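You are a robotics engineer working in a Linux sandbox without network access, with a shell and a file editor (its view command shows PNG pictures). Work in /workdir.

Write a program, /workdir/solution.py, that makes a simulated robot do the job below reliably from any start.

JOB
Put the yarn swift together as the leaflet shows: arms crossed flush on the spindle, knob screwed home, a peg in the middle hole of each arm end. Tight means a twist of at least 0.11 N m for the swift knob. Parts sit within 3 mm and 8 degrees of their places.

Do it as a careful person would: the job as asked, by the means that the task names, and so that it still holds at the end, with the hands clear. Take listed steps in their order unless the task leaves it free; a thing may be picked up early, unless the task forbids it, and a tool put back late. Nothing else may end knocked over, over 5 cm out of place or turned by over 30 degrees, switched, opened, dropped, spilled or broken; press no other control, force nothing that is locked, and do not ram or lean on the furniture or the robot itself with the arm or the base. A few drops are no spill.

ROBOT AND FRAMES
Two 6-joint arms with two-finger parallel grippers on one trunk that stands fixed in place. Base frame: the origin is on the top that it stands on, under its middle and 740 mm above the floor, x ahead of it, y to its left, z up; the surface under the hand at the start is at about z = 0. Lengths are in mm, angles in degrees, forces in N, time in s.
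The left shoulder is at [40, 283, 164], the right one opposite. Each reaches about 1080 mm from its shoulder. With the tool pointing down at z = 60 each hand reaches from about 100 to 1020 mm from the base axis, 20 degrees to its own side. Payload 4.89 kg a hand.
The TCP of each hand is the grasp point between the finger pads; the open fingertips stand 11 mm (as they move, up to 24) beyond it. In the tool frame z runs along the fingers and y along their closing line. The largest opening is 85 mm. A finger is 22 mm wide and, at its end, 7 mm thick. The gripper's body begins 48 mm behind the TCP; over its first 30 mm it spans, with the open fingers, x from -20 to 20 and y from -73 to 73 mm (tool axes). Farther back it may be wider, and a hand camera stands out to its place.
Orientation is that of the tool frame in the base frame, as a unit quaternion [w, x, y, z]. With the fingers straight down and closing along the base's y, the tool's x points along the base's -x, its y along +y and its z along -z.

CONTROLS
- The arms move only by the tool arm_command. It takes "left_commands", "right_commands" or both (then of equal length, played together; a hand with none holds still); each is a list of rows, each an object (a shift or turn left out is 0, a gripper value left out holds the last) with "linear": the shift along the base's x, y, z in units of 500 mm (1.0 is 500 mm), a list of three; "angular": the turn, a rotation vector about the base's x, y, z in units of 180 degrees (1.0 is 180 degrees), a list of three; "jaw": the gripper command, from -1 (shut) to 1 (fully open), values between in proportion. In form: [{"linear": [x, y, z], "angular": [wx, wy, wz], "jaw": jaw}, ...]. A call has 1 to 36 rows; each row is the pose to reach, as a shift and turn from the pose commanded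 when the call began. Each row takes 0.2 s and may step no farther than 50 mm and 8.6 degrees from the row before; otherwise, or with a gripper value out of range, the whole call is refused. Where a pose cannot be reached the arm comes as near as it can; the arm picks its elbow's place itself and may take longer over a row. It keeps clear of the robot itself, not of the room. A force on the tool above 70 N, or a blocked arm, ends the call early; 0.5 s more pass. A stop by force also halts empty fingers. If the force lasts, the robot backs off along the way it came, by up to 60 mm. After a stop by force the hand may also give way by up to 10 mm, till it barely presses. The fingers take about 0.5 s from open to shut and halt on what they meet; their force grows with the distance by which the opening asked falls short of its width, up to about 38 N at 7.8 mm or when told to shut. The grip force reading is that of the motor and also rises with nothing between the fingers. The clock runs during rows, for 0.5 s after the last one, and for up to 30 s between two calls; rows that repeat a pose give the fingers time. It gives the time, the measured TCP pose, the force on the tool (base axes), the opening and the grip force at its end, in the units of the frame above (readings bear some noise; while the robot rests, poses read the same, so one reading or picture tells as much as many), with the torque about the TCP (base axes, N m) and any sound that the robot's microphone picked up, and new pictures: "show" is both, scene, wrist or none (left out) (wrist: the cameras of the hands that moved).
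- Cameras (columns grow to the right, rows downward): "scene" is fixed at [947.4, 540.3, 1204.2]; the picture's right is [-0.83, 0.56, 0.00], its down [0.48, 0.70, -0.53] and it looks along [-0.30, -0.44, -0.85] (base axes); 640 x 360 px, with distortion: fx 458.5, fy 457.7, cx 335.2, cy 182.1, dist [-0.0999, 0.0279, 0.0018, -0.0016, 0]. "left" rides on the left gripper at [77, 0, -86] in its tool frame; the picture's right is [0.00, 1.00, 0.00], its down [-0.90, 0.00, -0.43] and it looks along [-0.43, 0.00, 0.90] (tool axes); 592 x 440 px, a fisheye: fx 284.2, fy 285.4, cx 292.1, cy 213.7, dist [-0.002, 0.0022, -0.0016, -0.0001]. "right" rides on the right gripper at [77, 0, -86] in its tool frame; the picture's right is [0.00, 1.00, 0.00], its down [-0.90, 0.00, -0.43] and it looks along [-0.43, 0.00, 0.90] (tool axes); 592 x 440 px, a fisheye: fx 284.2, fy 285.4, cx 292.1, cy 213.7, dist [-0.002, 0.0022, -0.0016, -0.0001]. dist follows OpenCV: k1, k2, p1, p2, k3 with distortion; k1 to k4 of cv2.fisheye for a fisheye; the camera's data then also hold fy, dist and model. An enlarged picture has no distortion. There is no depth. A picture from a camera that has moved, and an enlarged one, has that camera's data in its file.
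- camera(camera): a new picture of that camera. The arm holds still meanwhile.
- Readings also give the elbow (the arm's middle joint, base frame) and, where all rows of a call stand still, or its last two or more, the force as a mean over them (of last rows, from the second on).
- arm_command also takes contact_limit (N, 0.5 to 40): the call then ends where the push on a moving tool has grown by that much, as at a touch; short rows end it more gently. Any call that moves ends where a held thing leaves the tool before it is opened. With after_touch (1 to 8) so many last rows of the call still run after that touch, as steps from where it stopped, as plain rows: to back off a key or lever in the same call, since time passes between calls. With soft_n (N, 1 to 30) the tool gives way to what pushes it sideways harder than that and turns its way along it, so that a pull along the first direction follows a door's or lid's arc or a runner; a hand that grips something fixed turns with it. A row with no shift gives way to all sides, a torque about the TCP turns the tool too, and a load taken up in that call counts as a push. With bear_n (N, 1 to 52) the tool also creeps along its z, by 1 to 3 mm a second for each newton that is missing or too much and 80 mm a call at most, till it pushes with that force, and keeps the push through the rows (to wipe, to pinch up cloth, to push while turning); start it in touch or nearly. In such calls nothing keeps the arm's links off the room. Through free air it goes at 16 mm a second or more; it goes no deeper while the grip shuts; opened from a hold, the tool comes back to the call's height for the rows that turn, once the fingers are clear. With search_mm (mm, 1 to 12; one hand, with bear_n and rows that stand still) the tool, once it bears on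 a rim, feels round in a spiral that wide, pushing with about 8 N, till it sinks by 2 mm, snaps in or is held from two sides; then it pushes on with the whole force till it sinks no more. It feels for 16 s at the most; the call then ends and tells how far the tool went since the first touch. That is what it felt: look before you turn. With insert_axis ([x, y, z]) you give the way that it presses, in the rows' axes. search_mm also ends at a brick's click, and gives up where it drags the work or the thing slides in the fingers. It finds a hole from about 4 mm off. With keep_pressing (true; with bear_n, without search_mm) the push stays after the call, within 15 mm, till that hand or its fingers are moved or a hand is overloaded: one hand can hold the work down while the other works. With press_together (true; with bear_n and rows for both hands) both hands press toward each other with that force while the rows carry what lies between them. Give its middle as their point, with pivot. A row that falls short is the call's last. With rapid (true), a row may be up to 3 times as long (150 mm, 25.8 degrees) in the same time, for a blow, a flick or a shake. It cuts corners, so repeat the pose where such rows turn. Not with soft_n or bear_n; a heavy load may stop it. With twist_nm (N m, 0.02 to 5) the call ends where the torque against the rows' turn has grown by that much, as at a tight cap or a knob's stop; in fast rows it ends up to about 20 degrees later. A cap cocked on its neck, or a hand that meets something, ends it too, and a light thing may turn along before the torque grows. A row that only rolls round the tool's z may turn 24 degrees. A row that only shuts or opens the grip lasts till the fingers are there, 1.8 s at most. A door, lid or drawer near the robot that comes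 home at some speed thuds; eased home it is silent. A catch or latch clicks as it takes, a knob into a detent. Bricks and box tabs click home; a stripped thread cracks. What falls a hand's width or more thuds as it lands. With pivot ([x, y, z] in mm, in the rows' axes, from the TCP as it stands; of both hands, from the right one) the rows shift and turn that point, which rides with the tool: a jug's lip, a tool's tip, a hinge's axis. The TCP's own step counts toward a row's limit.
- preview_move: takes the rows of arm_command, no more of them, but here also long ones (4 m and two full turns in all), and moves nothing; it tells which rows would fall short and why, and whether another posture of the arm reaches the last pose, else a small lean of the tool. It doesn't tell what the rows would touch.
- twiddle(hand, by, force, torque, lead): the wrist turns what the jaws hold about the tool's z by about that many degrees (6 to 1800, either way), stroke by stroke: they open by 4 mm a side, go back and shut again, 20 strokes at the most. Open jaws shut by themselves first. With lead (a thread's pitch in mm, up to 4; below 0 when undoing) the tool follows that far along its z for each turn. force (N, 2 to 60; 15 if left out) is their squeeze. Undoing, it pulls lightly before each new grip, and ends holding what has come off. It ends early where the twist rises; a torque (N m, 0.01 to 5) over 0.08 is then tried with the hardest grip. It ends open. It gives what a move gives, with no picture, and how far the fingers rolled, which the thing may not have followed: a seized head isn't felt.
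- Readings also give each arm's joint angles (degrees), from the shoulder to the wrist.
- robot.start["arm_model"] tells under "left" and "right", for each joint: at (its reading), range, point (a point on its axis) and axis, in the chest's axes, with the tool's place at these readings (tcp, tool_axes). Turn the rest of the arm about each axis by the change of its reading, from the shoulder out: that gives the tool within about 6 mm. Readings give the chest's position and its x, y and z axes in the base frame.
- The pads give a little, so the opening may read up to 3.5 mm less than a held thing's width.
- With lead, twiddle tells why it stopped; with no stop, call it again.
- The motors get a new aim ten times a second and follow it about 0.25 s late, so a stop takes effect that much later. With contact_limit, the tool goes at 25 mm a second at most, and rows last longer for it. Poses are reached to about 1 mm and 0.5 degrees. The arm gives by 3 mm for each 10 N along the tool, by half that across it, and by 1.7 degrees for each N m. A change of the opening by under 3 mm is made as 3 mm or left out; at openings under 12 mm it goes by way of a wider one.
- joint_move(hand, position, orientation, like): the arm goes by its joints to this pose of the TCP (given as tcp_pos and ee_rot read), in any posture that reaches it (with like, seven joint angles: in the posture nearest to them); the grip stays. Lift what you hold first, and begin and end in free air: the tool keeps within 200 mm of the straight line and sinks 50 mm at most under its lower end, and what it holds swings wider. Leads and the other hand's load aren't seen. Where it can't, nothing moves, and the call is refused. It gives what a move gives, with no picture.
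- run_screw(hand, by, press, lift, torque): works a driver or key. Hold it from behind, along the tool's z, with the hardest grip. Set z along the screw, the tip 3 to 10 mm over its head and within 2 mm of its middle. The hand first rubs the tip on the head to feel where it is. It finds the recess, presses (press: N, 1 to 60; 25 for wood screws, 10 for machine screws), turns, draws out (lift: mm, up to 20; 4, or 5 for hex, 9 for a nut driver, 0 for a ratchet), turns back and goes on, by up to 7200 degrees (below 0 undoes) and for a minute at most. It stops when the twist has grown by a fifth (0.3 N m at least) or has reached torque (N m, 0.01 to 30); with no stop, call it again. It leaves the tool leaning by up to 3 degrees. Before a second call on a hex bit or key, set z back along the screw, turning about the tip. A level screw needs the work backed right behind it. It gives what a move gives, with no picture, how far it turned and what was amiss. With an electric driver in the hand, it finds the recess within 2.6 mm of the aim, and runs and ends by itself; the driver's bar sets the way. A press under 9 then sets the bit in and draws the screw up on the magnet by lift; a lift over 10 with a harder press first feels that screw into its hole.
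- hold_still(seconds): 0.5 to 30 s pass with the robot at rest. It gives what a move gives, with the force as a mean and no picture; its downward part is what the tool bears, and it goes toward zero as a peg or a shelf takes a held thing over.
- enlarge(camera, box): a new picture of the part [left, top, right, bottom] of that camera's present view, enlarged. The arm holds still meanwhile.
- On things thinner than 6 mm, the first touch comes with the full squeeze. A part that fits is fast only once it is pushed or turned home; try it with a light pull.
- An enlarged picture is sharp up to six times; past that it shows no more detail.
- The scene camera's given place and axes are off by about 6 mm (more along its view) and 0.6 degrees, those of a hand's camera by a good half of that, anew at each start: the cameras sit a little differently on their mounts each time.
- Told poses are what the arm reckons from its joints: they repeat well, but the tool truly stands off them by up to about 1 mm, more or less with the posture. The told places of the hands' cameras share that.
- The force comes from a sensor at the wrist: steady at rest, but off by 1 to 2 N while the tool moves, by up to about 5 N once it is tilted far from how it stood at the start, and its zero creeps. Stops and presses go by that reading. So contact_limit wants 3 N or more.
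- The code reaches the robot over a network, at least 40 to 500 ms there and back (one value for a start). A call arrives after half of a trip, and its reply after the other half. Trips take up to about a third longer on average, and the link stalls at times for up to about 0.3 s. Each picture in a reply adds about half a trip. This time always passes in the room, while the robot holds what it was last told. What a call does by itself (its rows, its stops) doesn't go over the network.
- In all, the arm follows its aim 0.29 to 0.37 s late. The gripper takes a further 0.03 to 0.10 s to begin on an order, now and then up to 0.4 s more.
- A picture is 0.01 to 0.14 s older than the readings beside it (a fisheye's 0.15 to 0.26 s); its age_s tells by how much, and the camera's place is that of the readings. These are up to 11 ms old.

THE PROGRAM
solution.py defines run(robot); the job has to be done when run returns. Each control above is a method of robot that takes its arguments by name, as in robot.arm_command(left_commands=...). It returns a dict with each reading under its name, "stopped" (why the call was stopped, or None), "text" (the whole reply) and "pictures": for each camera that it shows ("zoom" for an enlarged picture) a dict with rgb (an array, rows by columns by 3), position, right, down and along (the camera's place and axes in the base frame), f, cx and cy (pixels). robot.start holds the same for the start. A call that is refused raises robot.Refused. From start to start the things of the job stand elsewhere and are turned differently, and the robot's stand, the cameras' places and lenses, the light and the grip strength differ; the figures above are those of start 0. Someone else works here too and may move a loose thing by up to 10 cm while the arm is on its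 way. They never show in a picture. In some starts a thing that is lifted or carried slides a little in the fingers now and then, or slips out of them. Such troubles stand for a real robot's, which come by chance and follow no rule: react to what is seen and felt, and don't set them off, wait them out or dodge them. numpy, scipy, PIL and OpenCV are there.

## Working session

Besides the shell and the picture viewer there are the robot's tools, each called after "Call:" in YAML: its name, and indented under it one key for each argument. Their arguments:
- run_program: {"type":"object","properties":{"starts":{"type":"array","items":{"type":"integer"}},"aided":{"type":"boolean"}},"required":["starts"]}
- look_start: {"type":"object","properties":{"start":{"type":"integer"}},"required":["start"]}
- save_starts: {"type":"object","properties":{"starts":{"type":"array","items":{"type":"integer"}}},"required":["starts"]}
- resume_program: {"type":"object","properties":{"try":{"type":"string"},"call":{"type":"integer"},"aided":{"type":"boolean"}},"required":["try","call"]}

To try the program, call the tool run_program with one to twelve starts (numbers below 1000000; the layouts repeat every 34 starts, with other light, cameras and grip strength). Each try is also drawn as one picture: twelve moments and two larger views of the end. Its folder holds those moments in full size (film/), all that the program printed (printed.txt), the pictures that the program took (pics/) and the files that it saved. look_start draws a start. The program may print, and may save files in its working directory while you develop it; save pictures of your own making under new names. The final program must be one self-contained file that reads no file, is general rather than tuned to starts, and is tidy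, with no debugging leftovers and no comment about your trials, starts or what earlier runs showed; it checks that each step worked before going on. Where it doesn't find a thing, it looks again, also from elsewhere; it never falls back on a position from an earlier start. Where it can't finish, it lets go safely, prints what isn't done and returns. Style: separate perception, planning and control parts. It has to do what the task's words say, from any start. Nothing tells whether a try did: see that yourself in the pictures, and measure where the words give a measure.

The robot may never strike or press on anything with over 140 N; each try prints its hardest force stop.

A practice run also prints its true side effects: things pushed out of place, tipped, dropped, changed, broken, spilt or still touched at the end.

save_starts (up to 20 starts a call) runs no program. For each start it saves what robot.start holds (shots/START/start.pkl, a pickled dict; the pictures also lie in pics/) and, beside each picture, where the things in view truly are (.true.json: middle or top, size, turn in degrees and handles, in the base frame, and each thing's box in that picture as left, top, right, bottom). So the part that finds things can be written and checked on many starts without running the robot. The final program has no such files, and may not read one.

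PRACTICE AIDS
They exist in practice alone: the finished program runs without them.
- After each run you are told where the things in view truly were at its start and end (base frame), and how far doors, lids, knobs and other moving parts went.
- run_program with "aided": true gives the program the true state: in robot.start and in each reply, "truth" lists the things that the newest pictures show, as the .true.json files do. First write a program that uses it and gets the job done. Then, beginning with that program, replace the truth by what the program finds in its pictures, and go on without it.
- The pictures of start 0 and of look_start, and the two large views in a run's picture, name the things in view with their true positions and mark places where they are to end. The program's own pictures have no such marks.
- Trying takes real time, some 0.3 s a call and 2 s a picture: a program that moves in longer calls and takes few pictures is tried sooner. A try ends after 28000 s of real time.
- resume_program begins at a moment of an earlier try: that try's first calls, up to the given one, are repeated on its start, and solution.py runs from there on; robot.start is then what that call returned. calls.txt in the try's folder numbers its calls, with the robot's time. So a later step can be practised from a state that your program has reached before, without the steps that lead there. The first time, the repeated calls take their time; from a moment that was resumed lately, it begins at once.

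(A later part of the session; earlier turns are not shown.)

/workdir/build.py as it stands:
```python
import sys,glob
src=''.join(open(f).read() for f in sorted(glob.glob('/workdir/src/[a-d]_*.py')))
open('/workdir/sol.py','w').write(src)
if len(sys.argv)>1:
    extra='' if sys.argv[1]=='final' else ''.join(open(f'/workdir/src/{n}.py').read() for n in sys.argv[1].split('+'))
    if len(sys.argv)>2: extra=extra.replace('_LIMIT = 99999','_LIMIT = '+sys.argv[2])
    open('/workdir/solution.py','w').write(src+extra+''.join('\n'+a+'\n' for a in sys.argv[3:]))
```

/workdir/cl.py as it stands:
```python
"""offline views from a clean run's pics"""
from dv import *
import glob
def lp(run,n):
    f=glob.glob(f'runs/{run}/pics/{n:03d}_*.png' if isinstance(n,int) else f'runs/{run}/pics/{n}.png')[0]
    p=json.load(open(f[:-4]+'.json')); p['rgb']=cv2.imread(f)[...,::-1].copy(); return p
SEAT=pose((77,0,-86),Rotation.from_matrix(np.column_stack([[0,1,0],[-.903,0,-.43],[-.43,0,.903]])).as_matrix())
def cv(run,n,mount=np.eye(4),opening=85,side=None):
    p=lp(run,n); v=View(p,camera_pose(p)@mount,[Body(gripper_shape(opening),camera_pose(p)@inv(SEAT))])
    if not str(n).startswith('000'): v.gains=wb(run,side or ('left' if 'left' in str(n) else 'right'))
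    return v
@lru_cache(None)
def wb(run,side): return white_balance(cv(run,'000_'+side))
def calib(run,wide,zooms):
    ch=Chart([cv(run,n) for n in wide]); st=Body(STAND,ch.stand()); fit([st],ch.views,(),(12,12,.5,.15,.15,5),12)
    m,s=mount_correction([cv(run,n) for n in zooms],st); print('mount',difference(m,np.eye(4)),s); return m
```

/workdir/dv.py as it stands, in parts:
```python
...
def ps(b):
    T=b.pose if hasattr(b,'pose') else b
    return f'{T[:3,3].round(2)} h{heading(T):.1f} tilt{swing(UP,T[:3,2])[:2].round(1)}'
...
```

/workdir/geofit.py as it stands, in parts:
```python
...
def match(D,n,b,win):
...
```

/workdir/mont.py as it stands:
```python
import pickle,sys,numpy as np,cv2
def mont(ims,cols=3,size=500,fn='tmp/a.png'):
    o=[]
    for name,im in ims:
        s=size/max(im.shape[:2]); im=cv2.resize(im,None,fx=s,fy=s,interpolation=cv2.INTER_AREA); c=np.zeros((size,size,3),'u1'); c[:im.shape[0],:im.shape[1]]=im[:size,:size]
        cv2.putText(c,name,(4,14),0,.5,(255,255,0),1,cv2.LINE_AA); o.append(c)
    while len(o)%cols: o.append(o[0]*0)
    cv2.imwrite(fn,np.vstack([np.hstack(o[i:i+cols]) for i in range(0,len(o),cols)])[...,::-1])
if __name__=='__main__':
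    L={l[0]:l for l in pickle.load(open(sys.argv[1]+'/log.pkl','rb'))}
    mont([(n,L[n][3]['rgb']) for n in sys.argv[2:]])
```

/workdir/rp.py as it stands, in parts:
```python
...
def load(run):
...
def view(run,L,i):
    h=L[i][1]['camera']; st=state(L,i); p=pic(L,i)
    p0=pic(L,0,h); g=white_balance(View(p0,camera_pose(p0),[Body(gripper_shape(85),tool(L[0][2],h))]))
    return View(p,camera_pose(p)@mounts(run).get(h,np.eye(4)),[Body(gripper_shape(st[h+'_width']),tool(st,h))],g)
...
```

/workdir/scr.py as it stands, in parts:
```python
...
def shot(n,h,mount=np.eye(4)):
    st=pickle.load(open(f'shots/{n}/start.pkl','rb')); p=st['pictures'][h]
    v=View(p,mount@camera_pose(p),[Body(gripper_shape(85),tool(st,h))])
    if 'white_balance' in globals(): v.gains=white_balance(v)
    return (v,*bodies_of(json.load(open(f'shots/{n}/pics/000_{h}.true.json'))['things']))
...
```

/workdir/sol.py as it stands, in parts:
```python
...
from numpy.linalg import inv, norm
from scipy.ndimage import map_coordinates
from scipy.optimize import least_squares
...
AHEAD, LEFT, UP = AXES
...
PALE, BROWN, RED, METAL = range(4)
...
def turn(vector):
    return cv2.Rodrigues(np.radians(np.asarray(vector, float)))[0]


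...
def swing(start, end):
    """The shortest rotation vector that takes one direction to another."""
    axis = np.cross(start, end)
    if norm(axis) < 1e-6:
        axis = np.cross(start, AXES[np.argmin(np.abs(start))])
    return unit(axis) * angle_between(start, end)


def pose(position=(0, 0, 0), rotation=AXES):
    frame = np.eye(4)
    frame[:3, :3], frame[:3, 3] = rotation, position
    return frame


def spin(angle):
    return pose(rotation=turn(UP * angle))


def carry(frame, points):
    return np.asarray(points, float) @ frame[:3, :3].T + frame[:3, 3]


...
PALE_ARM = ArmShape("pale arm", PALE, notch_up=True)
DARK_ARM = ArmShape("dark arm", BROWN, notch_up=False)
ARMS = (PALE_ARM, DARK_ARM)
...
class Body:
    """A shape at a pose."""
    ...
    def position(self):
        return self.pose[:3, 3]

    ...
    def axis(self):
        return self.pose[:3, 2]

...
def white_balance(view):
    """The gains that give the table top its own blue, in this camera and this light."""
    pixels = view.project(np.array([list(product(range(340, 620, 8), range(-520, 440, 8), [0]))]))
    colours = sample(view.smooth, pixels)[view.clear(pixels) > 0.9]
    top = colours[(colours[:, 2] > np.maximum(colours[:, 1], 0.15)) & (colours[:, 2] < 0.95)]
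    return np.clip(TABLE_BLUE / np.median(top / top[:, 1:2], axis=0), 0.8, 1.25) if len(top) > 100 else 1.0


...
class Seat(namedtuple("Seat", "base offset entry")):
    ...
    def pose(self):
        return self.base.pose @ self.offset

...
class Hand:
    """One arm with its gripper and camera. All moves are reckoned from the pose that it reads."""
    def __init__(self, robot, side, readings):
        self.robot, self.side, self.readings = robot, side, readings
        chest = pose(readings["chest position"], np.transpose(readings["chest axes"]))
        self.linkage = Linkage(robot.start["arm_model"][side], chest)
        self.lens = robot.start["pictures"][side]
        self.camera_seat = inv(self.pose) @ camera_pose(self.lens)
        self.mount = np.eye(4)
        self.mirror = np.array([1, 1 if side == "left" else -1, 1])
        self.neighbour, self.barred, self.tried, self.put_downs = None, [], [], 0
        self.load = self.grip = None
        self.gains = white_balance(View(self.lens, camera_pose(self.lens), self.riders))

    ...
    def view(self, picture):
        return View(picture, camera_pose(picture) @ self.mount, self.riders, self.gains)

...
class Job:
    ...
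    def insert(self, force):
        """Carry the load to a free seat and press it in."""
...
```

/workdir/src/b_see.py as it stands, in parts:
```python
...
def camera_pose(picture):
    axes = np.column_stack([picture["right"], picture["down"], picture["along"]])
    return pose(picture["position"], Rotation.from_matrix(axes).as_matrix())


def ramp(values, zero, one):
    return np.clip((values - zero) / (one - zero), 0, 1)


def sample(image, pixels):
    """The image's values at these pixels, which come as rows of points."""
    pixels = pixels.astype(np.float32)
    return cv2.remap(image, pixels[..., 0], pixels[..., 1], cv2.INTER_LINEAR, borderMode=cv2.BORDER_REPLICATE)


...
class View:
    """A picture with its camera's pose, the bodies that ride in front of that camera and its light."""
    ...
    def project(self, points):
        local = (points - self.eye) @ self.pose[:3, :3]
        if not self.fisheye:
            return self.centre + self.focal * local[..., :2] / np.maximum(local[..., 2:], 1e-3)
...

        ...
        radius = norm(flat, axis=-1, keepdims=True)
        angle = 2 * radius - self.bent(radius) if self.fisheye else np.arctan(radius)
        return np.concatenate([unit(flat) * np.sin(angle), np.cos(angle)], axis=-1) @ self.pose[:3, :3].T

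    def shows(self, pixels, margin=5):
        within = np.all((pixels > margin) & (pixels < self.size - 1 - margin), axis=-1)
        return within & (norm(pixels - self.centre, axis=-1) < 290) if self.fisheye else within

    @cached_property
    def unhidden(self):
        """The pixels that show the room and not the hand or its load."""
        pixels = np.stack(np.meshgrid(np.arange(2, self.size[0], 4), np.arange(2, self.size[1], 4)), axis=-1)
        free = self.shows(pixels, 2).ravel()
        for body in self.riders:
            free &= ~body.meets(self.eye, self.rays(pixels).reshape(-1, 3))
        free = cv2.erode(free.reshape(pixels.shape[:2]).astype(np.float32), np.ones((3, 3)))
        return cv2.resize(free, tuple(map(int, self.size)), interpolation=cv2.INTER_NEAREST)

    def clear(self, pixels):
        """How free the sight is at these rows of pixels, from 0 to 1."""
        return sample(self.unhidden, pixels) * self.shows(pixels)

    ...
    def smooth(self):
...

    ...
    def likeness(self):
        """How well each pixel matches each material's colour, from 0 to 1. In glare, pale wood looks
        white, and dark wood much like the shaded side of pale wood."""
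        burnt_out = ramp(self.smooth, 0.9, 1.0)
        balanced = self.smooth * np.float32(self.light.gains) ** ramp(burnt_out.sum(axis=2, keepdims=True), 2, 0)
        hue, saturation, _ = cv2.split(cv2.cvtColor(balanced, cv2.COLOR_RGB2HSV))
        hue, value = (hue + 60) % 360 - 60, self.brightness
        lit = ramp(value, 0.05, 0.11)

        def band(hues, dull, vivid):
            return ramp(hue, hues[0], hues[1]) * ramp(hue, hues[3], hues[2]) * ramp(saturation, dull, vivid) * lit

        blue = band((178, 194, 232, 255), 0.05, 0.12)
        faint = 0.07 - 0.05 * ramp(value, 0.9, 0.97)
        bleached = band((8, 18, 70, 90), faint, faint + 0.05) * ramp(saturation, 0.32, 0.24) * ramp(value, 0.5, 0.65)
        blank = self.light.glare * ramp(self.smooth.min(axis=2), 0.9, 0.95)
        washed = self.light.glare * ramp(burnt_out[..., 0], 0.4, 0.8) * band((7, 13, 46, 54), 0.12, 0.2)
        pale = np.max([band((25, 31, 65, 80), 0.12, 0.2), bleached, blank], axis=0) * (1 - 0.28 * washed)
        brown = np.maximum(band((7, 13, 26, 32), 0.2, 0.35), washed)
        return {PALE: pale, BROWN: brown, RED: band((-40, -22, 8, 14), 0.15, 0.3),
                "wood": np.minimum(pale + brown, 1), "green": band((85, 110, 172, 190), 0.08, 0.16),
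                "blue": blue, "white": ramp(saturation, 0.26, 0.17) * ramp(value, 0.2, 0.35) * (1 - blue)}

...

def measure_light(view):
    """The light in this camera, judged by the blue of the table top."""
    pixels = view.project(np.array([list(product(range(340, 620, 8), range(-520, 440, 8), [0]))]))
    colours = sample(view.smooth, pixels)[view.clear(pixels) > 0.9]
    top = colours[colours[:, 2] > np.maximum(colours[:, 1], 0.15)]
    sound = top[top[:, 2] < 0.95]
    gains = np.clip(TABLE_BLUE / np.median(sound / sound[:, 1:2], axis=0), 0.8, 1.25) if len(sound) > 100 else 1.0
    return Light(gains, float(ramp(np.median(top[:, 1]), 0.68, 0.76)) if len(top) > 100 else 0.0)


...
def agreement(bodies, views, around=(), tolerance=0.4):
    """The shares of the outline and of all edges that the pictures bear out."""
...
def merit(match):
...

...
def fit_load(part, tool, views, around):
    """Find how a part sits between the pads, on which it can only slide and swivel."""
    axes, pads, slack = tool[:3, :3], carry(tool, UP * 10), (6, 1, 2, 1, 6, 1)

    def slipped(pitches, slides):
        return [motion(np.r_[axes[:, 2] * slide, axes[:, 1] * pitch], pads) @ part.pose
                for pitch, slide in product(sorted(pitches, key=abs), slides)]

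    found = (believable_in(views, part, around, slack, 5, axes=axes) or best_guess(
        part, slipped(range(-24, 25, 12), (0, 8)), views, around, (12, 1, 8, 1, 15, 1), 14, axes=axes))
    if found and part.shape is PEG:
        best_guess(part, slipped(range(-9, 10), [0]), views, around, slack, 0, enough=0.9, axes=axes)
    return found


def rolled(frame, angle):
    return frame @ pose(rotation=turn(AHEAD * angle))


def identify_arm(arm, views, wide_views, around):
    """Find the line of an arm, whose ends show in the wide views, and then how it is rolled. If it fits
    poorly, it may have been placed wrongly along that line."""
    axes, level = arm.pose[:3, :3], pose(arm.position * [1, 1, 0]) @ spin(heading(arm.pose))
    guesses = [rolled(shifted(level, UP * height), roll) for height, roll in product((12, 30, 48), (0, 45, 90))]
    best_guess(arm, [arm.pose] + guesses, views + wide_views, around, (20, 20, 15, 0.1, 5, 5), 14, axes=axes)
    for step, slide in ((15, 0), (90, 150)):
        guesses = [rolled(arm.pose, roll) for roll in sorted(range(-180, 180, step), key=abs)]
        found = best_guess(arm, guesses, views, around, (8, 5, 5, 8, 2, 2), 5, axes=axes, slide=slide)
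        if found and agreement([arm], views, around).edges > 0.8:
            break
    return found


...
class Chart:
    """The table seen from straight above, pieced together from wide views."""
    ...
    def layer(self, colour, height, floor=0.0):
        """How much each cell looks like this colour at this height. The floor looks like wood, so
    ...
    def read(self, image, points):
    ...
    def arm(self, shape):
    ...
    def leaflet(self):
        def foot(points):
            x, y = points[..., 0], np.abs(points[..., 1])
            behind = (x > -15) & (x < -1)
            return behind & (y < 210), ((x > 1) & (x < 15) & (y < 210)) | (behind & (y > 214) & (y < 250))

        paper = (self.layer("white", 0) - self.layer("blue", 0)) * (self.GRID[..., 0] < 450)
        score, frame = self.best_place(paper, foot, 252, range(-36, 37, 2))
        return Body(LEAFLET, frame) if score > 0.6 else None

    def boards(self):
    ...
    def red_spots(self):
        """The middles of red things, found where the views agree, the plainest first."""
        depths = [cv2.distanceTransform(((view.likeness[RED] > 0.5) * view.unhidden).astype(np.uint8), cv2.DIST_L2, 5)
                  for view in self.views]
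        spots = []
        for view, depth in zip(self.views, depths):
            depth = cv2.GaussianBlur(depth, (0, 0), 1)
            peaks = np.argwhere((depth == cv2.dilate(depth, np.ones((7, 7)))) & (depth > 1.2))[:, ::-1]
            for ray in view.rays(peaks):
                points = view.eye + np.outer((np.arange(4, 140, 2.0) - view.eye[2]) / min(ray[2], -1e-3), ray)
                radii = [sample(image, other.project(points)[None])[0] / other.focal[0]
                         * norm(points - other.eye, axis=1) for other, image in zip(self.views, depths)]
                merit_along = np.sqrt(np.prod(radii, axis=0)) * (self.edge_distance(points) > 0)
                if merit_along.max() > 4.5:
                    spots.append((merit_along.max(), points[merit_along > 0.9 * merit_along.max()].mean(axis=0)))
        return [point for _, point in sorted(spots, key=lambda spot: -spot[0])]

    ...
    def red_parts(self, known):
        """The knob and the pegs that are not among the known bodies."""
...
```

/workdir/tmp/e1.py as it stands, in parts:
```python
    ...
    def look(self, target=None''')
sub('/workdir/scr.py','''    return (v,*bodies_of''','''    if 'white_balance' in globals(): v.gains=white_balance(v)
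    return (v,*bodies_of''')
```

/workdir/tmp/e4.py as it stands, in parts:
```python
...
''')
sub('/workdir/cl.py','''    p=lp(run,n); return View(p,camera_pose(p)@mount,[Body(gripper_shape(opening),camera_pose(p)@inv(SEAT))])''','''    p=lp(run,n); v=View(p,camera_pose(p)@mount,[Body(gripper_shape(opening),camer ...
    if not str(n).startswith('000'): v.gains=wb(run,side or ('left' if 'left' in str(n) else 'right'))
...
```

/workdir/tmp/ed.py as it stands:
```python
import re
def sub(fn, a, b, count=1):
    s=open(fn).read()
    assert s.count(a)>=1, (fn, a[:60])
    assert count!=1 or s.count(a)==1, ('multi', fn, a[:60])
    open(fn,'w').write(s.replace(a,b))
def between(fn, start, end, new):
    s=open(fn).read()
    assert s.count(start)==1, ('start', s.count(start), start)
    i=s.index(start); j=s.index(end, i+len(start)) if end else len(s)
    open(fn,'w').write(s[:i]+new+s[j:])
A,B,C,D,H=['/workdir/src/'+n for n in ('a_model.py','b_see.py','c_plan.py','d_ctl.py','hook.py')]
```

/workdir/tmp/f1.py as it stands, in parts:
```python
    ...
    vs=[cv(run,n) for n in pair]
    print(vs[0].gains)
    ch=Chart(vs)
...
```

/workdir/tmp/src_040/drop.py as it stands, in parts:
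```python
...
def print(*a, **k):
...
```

```bash
cd /workdir/tmp && cat > e_gl2.py <<'EOF'
from ed import *
sub(D,"self.gains = white_balance(","self.light = measure_light(")
sub(D,"self.riders, self.gains)","self.riders, self.light)")
sub('/workdir/scr.py',"if 'white_balance' in globals(): v.gains=white_balance(v)","v.light=measure_light(v)")
sub('/workdir/cl.py',"v.gains=wb","v.light=wb")
sub('/workdir/cl.py',"white_balance","measure_light")
sub('/workdir/rp.py',"white_balance","measure_light")
EOF
python3 e_gl2.py; cd ..; sed -n 40,70p rp.py; sed -i 's/vs\[0\].gains/vs[0].light/' tmp/f1.py; cat >> tmp/f1.py <<'EOF'
for pair in (('039_right','042_right'),('044_right','047_right'),('020_left','023_left')):
    ch=Chart([cv(run,n) for n in pair]); lf=ch.leaflet()
    print(pair,[a and ps(a) for a in map(ch.arm,ARMS)], lf and ps(lf),[(b.position,b.shape.blocks[0].half) for b in ch.boards()],[(p.shape.name,p.position.round(),p.axis.round(1)) for p in ch.red_parts([lf] if lf else [])])
EOF
python3 tmp/f1.py
```

```text
    try: job.perform()
    except Stop: pass
    return job
def state(L,i):
    while 'left_tcp_pos' not in L[i][2]: i-=1
    return L[i][2]
def mounts(run):
    out=[]
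    for l in open(f'runs/{run}/trace.txt'):
        if 'mount_correction' in l and 'None' not in l:
            v=np.array(l[l.index('[')+1:l.index(']')].split(),float); out.append(pose(v[:3],turn(v[3:])))
    return dict(zip(('left','right'),out))
def view(run,L,i):
    h=L[i][1]['camera']; st=state(L,i); p=pic(L,i)
    p0=pic(L,0,h); g=measure_light(View(p0,camera_pose(p0),[Body(gripper_shape(85),tool(L[0][2],h))]))
    return View(p,camera_pose(p)@mounts(run).get(h,np.eye(4)),[Body(gripper_shape(st[h+'_width']),tool(st,h))],g)
def show(L,idx,cols=3,size=420): mont([(str(i),pic(L,i)['rgb']) for i in idx],cols,size)
def tr(L,i,key=''):
    return [(t['name'].replace('swift ',''),t['centre'],t['yaw'],t['tilt']) for t in L[i][2].get('truth',[]) if key in t['name']]
Light(gains=array([1.06, 1.  , 0.94]), glare=1.0)
('039_right', '042_right') 0.9948864427321342 [ 568. -108.    0.] 69.0
Light(gains=array([1.06, 1.  , 0.94]), glare=1.0)
('044_right', '047_right') 0.996796200962217 [ 572. -108.    0.] 69.0
Light(gains=array([1.06, 1.  , 0.93]), glare=0.0)
('020_left', '023_left') 0.9947027082542761 [ 576. -104.    0.] 69.0
('039_right', '042_right') ['[ 500. -320.   27.] h-12.0 tilt[0. 0.]', '[ 508. -400.   11.] h-9.0 tilt[0. 0.]'] [276.  36.   0.] h6.0 tilt[0. 0.] [(array([508.09, 259.59,   0.  ]), array([121.85,  86.79,   9.  ])), (array([ 514.85, -362.6 ,    0.  ]), array([ 77.57, 165.79,   9.  ])), (array([ 262.28, -313.78,    0.  ]), array([93.79, 38.71,  9.  ]))] [('knob', array([610., 330.,  15.]), array([0., 0., 1.])), ('peg', array([430., 289.,   6.]), array([0., 0., 1.])), ('peg', array([444., 216.,   0.]), array([0., 0., 1.])), ('peg', array([505., 313.,  -2.]), array([0., 0., 1.])), ('peg', array([520., 229.,   4.]), array([0., 0., 1.]))]
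('044_right', '047_right') ['[ 500. -320.   27.] h-12.0 tilt[0. 0.]', '[ 512. -400.   11.] h-9.0 tilt[0. 0.]'] [ 452. -492.    0.] h0.0 tilt[0. 0.] [(array([508.83, 259.46,   0.  ]), array([121.43,  88.19,   9.  ])), (array([ 514.43, -363.41,    0.  ]), array([ 77.95, 166.07,   9.  ]))] [('knob', array([610., 331.,  13.]), array([0., 0., 1.])), ('peg', array([517., 215.,  -7.]), array([0. , 0.3, 0.9]))]
('020_left', '023_left') ['[ 508. -320.   27.] h-12.0 tilt[0. 0.]', '[ 520. -408.   11.] h-9.0 tilt[0. 0.]'] [296.   8.   0.] h0.0 tilt[0. 0.] [(array([510.59, 264.35,   0.  ]), array([121.75,  82.92,   9.  ])), (array([ 524.59, -338.43,    0.  ]), array([ 57.57, 166.73,   9.  ]))] [('knob', array([611., 327.,  15.]), array([0., 0., 1.])), ('peg', array([502., 305.,   7.]), array([0., 0., 1.])), ('peg', array([519., 227.,   7.]), array([0., 0., 1.])), ('peg', array([428., 289.,   6.]), array([0., 0., 1.])), ('peg', array([446., 211.,   9.]), array([0., 0., 1.]))]
```

View /workdir/tmp/a.png

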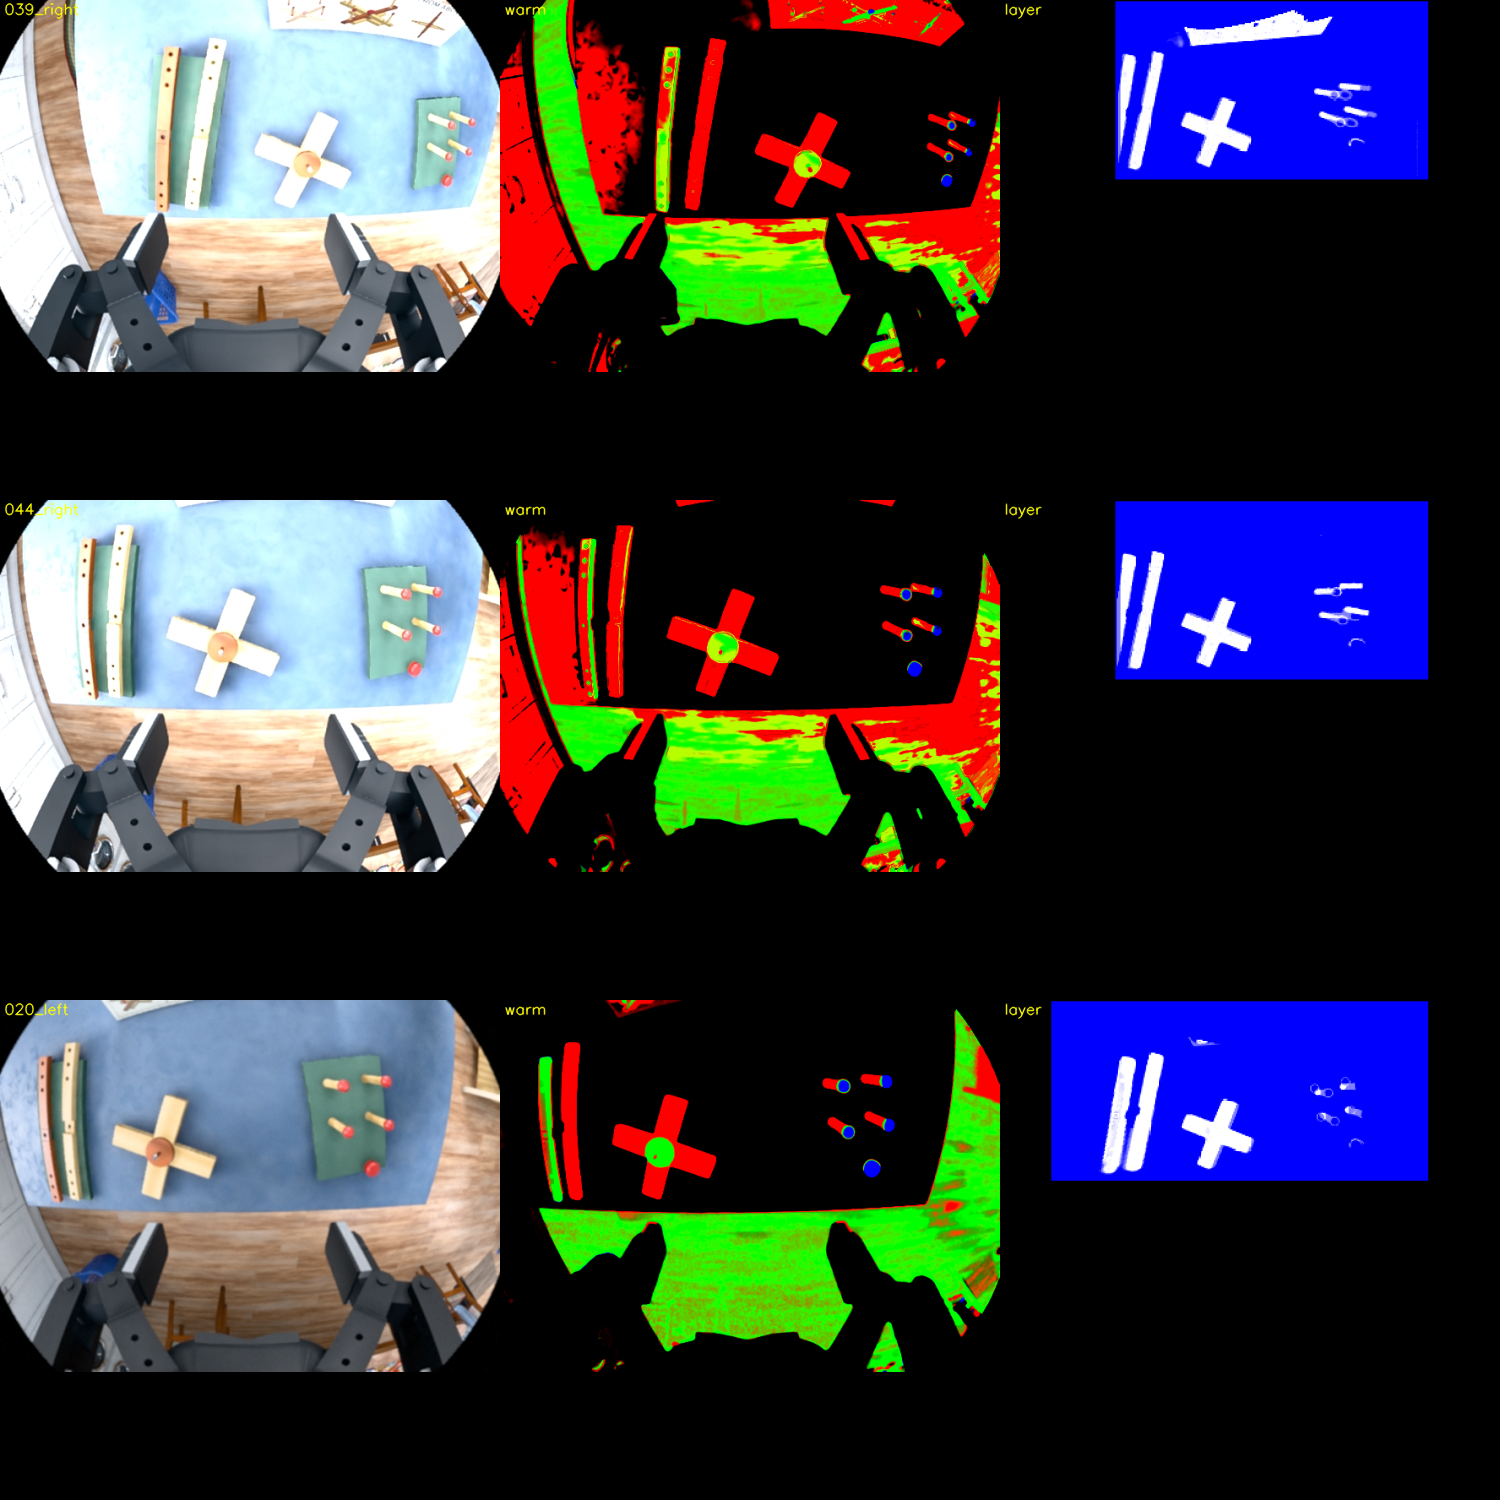

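```bash
cd /workdir && cat > tmp/f2.py <<'EOF'
import sys; sys.path.insert(0,'/workdir')
from cl import *
run='040_start3005'
for n in ('039_right','044_right','042_right'):
    v=cv(run,n)
    P=carry(pose((511,-404,36))@spin(170),[(x,0,0) for x in (-150,-120,-80,-50,50,80,120,150)])
    px=v.project(P)[None]
    print(n,(sample(v.smooth,px)[0]*255).round().astype(int).tolist(),sample(v.likeness[BROWN],px)[0])
ims=[]
for n in ('039_right','044_right'):
    v=cv(run,n); u=v.project(np.array([500,270,60.])).astype(int)
    ims+=[(n,cv2.resize(im[u[1]-70:u[1]+70,u[0]-70:u[0]+70],None,fx=4,fy=4,interpolation=cv2.INTER_NEAREST)) for im in (v.picture['rgb'],(v.warm*255).astype('u1'))]
mont(ims,2,500)
EOF
python3 tmp/f2.py
```

```text
039_right [[255, 213, 160], [254, 215, 170], [255, 218, 175], [255, 218, 171], [255, 254, 205], [254, 254, 210], [255, 248, 196], [255, 252, 202]] [1.   1.   1.   1.   0.   0.   0.24 0.  ]
044_right [[255, 255, 238], [255, 255, 253], [255, 254, 255], [255, 255, 255], [255, 255, 254], [254, 254, 254], [254, 254, 231], [255, 255, 224]] [0. 0. 0. 0. 0. 0. 0. 0.]
042_right [[255, 248, 217], [255, 255, 234], [254, 255, 249], [255, 255, 255], [255, 255, 255], [254, 254, 255], [255, 255, 240], [255, 255, 235]] [0.42 0.   0.   0.   0.   0.   0.   0.  ]
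```

View /workdir/tmp/a.png

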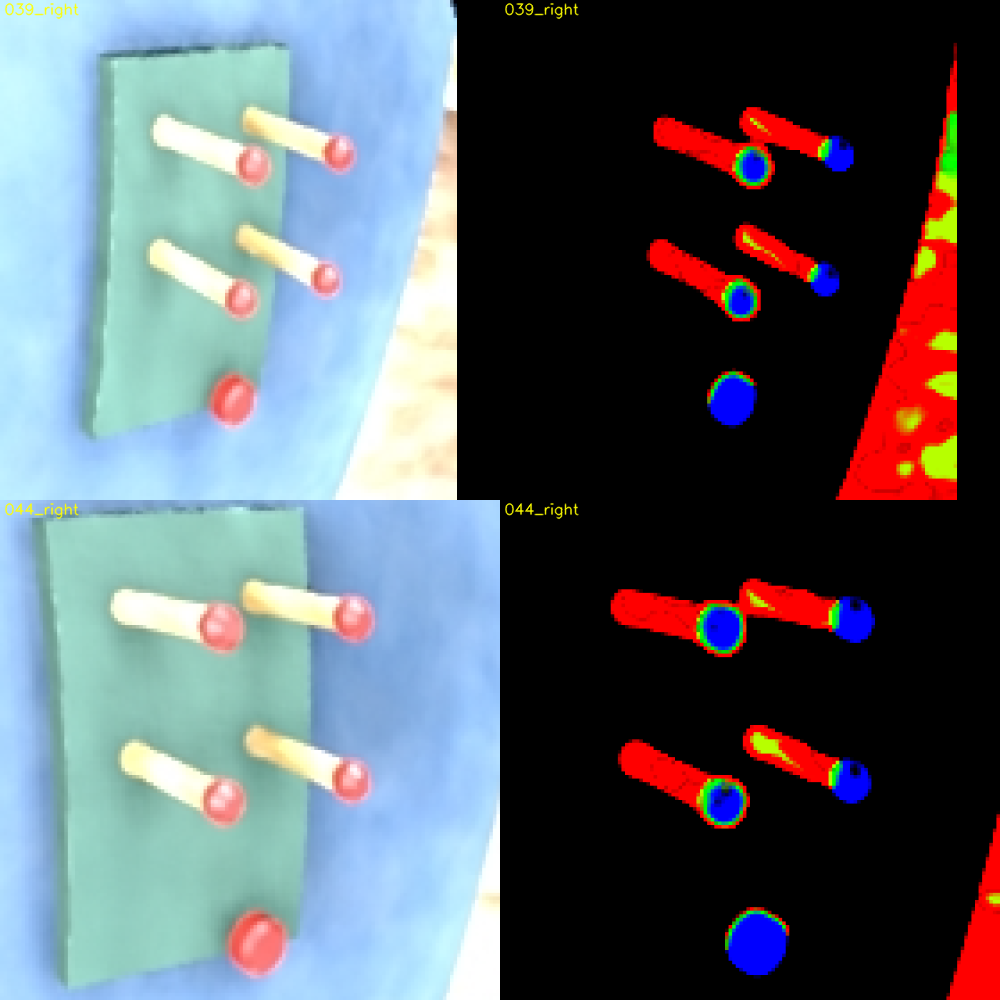

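```bash
cd /workdir/tmp && cat > e_gl3.py <<'EOF'
from ed import *
sub(A,"from scipy.ndimage import map_coordinates","from scipy.ndimage import binary_fill_holes, map_coordinates")
between(B,'        """How well each pixel matches each material','    @cached_property\n    def warm','''        """How well each pixel matches each material's colour, from 0 to 1. In glare both woods wash
        out toward white, the pale one sooner."""
        burnt_out = ramp(self.smooth, 0.9, 1.0)
        balanced = self.smooth * np.float32(self.light.gains) ** ramp(burnt_out.sum(axis=2, keepdims=True), 2, 0)
        hue, saturation, _ = cv2.split(cv2.cvtColor(balanced, cv2.COLOR_RGB2HSV))
        hue, value = (hue + 60) % 360 - 60, self.brightness
        lit = ramp(value, 0.05, 0.11)

        def band(hues, dull, vivid):
            return ramp(hue, hues[0], hues[1]) * ramp(hue, hues[3], hues[2]) * ramp(saturation, dull, vivid) * lit

        faint = 0.07 - 0.05 * ramp(value, 0.9, 0.97)
        bleached = band((8, 18, 70, 90), faint, faint + 0.05) * ramp(saturation, 0.32, 0.24) * ramp(value, 0.5, 0.65)
        blank = self.light.glare * ramp(self.smooth.min(axis=2), 0.9, 0.95)
        washed = self.light.glare * ramp(burnt_out[..., 0], 0.4, 0.8)
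        tan = washed * band((7, 13, 46, 54), 0.12, 0.2)
        pale = np.max([band((25, 31, 65, 80), 0.12, 0.2), bleached, blank], axis=0) * (1 - 0.28 * tan)
        brown = np.max([band((7, 13, 26, 32), 0.2, 0.35), tan, 0.55 * washed * pale], axis=0)
        greenish = band((85, 110, 172, 190), 0.08, 0.16)
        green = greenish * ramp(burnt_out[..., 2], 0.8, 0.4)
        blue = np.minimum(band((178, 194, 232, 255), 0.05, 0.12) + 2 * (greenish - green), 1)
        return {PALE: pale, BROWN: brown, RED: band((-40, -22, 8, 14), 0.15, 0.3),
                "wood": np.minimum(pale + brown, 1), "green": green, "blue": blue,
                "white": ramp(saturation, 0.26, 0.17) * ramp(value, 0.2, 0.35) * (1 - blue)}

''')
sub(B,'''        paper = (self.layer("white", 0) - self.layer("blue", 0)) * (self.GRID[..., 0] < 450)
''','''        paper = (self.layer("white", 0) - self.layer("blue", 0)) * (np.abs(self.GRID).max(axis=-1) < 450)
''')
sub(B,'''        depths = [cv2.distanceTransform(((view.likeness[RED] > 0.5) * view.unhidden).astype(np.uint8), cv2.DIST_L2, 5)
                  for view in self.views]
''','''        masks = [binary_fill_holes(view.likeness[RED] > 0.5) * view.unhidden for view in self.views]
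        depths = [cv2.distanceTransform(mask.astype(np.uint8), cv2.DIST_L2, 5) for mask in masks]
''')
EOF
python3 e_gl3.py; cd ..; python3 tmp/f1.py; sed -n 1,40p rp.py; ls -d runs/03[6-9]* | tr '\n' ' '; grep -n "best: .* arm\|^> mount\|survey:" runs/038_start*/trace.txt | head -20 | cut -c1-200
```

```text
Light(gains=array([1.06, 1.  , 0.94]), glare=1.0)
('039_right', '042_right') 0.9977790931625745 [ 568. -108.    0.] 69.0
Light(gains=array([1.06, 1.  , 0.94]), glare=1.0)
('044_right', '047_right') 0.9987380110129616 [ 572. -108.    0.] 69.0
Light(gains=array([1.06, 1.  , 0.93]), glare=0.0)
('020_left', '023_left') 0.9947027082542761 [ 576. -104.    0.] 69.0
('039_right', '042_right') ['[ 500. -320.   27.] h-12.0 tilt[0. 0.]', '[ 516. -404.   11.] h-9.0 tilt[0. 0.]'] [276.  40.   0.] h6.0 tilt[0. 0.] [(array([508.09, 259.59,   0.  ]), array([121.85,  86.79,   9.  ])), (array([ 513.99, -365.39,    0.  ]), array([ 78.27, 165.36,   9.  ]))] [('knob', array([610., 330.,  15.]), array([0., 0., 1.])), ('peg', array([518., 229.,   3.]), array([0., 0., 1.])), ('peg', array([430., 289.,   6.]), array([0., 0., 1.])), ('peg', array([444., 216.,   0.]), array([0., 0., 1.])), ('peg', array([505., 313.,  -2.]), array([0., 0., 1.]))]
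('044_right', '047_right') ['[ 500. -320.   27.] h-12.0 tilt[0. 0.]', '[ 504. -400.   11.] h-9.0 tilt[0. 0.]'] None [(array([508.83, 259.46,   0.  ]), array([121.43,  88.19,   9.  ])), (array([ 514.27, -364.38,    0.  ]), array([ 78.94, 166.07,   9.  ]))] [('knob', array([610., 331.,  13.]), array([0., 0., 1.])), ('peg', array([521., 235.,  -3.]), array([0., 0., 1.]))]
('020_left', '023_left') ['[ 508. -320.   27.] h-12.0 tilt[0. 0.]', '[ 520. -408.   11.] h-9.0 tilt[0. 0.]'] [296.   8.   0.] h0.0 tilt[0. 0.] [(array([510.59, 264.35,   0.  ]), array([121.75,  82.92,   9.  ])), (array([ 524.59, -338.43,    0.  ]), array([ 57.57, 166.73,   9.  ]))] [('knob', array([611., 327.,  15.]), array([0., 0., 1.])), ('peg', array([502., 305.,   7.]), array([0., 0., 1.])), ('peg', array([519., 227.,   7.]), array([0., 0., 1.])), ('peg', array([428., 289.,   6.]), array([0., 0., 1.])), ('peg', array([446., 211.,   9.]), array([0., 0., 1.]))]
"""offline replay of a recorded run: job = upto(run, N) gives the Job just after call N"""
import glob, pickle, os
from dv import *
def load(run):
    L=pickle.load(open(f'runs/{run}/rec.pkl','rb'))
    files=sorted(glob.glob(f'runs/{run}/pics/*.png'),key=lambda f:int(os.path.basename(f).split('_')[0]))
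    k=0; files=[f for f in files if not os.path.basename(f).startswith('000')]
    for i,(n,kw,r) in enumerate(L):
        if isinstance(r,dict) and r.get('pictures'):
            for c,p in r['pictures'].items():
                if i==0:
                    g=glob.glob(f'runs/{run}/pics/000_{c}.png'); p['file']=g[0] if g else None
                else: p['file']=files[k]; k+=1; assert c in p['file'],(c,p['file'])
    return L
def pic(L,i,c=None):
    P=L[i][2]['pictures']; p=P[c] if c else next(iter(P.values()))
    if p['rgb'] is None and p['file']: p['rgb']=cv2.imread(p['file'])[...,::-1].copy()
    return p
class Stop(BaseException): pass
class Replay:
    replay=True
    class Refused(Exception): pass
    def __init__(s,L,N):
        s.L,s.N,s.i=L,N,0; s.start=L[0][2]
        for c,p in s.start['pictures'].items():
            pic(L,0,c)
            if p['rgb'] is None: p['rgb']=np.zeros((440,592,3),'u1')
    def __getattr__(s,name):
        def call(**k):
            s.i+=1
            if s.i>s.N or s.i>=len(s.L): raise Stop
            n,kw,r=s.L[s.i]
            if n!=name: print('diverged at',s.i,n,name); raise Stop
            if isinstance(r,str): raise s.Refused(r)
            if r.get('pictures'): pic(s.L,s.i)
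            return r
        return call
def upto(run,N):
    L=load(run); job=Job(Replay(L,N)); job.L=L
    try: job.perform()
runs/037_start1028 runs/037_start1029 runs/037_start2003 runs/037_start2006 runs/037_start2008 runs/037_start2022 runs/037_start2027 runs/037_start2066 runs/037_start2071 runs/037_start2111 runs/037_start2125 runs/037_start23 runs/038_start122 runs/038_start131 runs/038_start2004 runs/038_start2008 runs/038_start2018 runs/038_start2048 runs/038_start2067 runs/038_start2072 runs/038_start2079 runs/038_start2117 runs/038_start2134 runs/038_start2136 runs/039_start2040 runs/039_start2056 runs/039_start2058 runs/039_start2061 runs/039_start2063 runs/039_start2073 runs/039_start2088 runs/039_start2103 runs/038_start122/trace.txt:10:  survey: stand [487 -40   0]; pale arm [ 490 -302   20]; dark arm [ 497 -373   19]; knob [606 280  19]; peg [428 302   8]; peg [486 208   6]; peg [413 223   4]; peg [50
runs/038_start122/trace.txt:42:  survey: stand [491 -40   0]; pale arm [ 492 -300   25]; dark arm [ 499 -370   25]; knob [610 285  16]; peg [507 290   6]; peg [442 372  39]; peg [492 214   1]; peg [41
runs/038_start122/trace.txt:65:> mount pale arm
runs/038_start122/trace.txt:74:  survey: stand [491 -43   0]; pale arm [ 492 -303   27]; dark arm [ 499 -373   27]; knob [613 284  14]; peg [434 302   7]; peg [508 287   6]; peg [417 223   5]; peg [49
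runs/038_start122/trace.txt:79:  best: pale arm [ 492.97 -302.25   28.  ] h5.6 t[-0.   0.1] o0.98 e0.97 n2148
runs/038_start122/trace.txt:80:  best: pale arm [ 493.19 -302.2    27.93] h5.6 t[-0.   0.1] o0.99 e0.94 n911
runs/038_start122/trace.txt:150:> mount dark arm
runs/038_start122/trace.txt:160:  survey: stand [492 -43   0]; pale arm [492 -43  41]; dark arm [ 499 -373   26]; knob [614 282  15]; peg [442 367  41]; peg [507 283  10]; peg [416 224   4]; peg [491 
runs/038_start122/trace.txt:165:  best: dark arm [ 500.06 -372.03   27.27] h5.6 t[-0.   0.3] o0.96 e0.97 n1807
runs/038_start122/trace.txt:166:  best: dark arm [ 500.39 -371.9    26.7 ] h5.6 t[-0.6 -0. ] o0.98 e0.97 n684
runs/038_start122/trace.txt:237:> mount knob
runs/038_start122/trace.txt:247:  survey: stand [492 -41   0]; pale arm [492 -41  41]; dark arm [492 -41  41]; knob [609 279  21]; peg [431 301  10]; peg [416 222   8]; peg [504 286  11]; peg [489 208
runs/038_start122/trace.txt:447:  survey: stand [488 -37   0]; pale arm [488 -37  41]; dark arm [488 -37  41]; knob [488 -37  52]; peg [432 300  10]; peg [505 286   9]; peg [416 222   9]; peg [488 207
runs/038_start122/trace.txt:450:> mount peg
runs/038_start122/trace.txt:459:  survey: stand [488 -37   0]; pale arm [488 -37  41]; dark arm [488 -37  41]; knob [488 -37  52]; peg [432 300  10]; peg [416 222   9]; peg [505 286  10]; peg [489 208
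runs/038_start122/trace.txt:526:> mount peg
runs/038_start122/trace.txt:535:  survey: stand [488 -37   0]; pale arm [489 -37  41]; dark arm [489 -37  41]; knob [488 -37  52]; peg [ 416 -151   38]; peg [432 301   9]; peg [505 286  10]; peg [416 
runs/038_start122/trace.txt:611:> mount peg
runs/038_start122/trace.txt:620:  survey: stand [488 -38   0]; pale arm [488 -37  41]; dark arm [488 -37  41]; knob [488 -38  52]; peg [ 415 -151   38]; peg [562  76  38]; peg [431 302   7]; peg [505 
runs/038_start122/trace.txt:687:> mount peg
```

```bash
cd /workdir && cat > tmp/f3.py <<'EOF'
import sys,re; sys.path.insert(0,'/workdir')
from rp import *
from multiprocessing import Pool
def one(run):
    L=load(run); T=open(f'runs/{run}/trace.txt').read().split('\n'); out=[]
    for k,l in enumerate(T):
        m=re.match(r'  best: (\w+ arm) \[(.*?)\] h(\S+) t\[(.*?)\]',l)
        if m and T[k-1].startswith('  best') and 'enlarge' in T[k-2]:
            idx=[int(t[1:].split()[0]) for t in T[k-6:k] if 'enlarge' in t][-2:]
            vs=[view(run,L,i) for i in idx]
            P=pose(np.array(m[2].split(),float),turn([*map(float,m[4].split()),0]))@spin(float(m[3]))
            own=PALE_ARM if m[1]=='pale arm' else DARK_ARM
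            M={(s is own,r):agreement([Body(s,rolled(P,r))],vs) for s in ARMS for r in (0,180)}
            g=lambda k:merit(M[k])-100*M[k].outline
            out.append((round(g((True,0))-max(g((False,0)),g((False,180)))),run,m[1],round(norm(swing(UP,P[:3,2])))))
    return out
with Pool(2) as P: R=sorted(sum(P.map(one,[r[5:] for r in glob.glob('runs/03[789]_*')]),[]))
print(len(R),R[:8],R[len(R)//2])
EOF
python3 tmp/f3.py
```

```text
109 [(-32, '037_start2027', 'dark arm', 0), (-16, '037_start2027', 'pale arm', 0), (-5, '039_start2073', 'dark arm', 90), (0, '038_start2117', 'dark arm', 1), (1, '039_start2073', 'dark arm', 90), (1, '039_start2103', 'pale arm', 90), (3, '038_start2008', 'dark arm', 1), (12, '039_start2103', 'pale arm', 90)] (59, '039_start2088', 'dark arm', 0)
```

```bash
cd /workdir/tmp && cat > e_gl4.py <<'EOF'
from ed import *
sub(B,'''def identify_arm(arm, views, wide_views, around):
''','''def mistaken(arm, views, around):
    """Whether the other arm fits clearly better here. In glare only notch and holes tell the two apart."""
    rivals = [Body(shape, rolled(arm.pose, roll)) for shape in ARMS for roll in (0, 180) if shape is not arm.shape]
    own, *others = (merit(agreement([body], views, around)) for body in [arm] + rivals)
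    return max(others) > own + 15


def identify_arm(arm, views, wide_views, around):
''')
sub(B,'''            break
    return found


def identify(''','''            break
    return found and not mistaken(arm, views, around)


def identify(''')
EOF
python3 e_gl4.py; cd ..; cat > src/expose.py <<'EOF'


# ---- development hook: overexpose the hand cameras ----
_GAIN = {}
def _bright(p, side):
    return dict(p, rgb=np.clip(p['rgb'] * _GAIN[side], 0, 255).astype(np.uint8))
_init0, _look0 = Hand.__init__, Hand.view
def _init(self, robot, side, readings):
    _init0(self, robot, side, readings)
    v = View(self.lens, camera_pose(self.lens), self.riders)
    px = v.project(np.array([list(product(range(340, 620, 8), range(-520, 440, 8), [0]))]))
    c = sample(v.smooth, px)[v.clear(px) > 0.9]; c = c[c[:, 2] > c[:, 1]]
    rng = np.random.default_rng(int(abs(self.pose[0, 3]) * 10))
    level = rng.uniform(175, 228)
    _GAIN[side] = max(1.0, level / (255 * np.median(c[:, 1])))
    self.light = measure_light(View(_bright(self.lens, side), camera_pose(self.lens), self.riders))
    print(side, f'level {level:.0f} gain {_GAIN[side]:.3f} glare {self.light.glare:.2f}')
Hand.__init__ = _init
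Hand.view = lambda self, picture: _look0(self, _bright(picture, self.side))
EOF
python3 build.py hook 900 && python3 -c "import solution"
```

```text
(no output)
```

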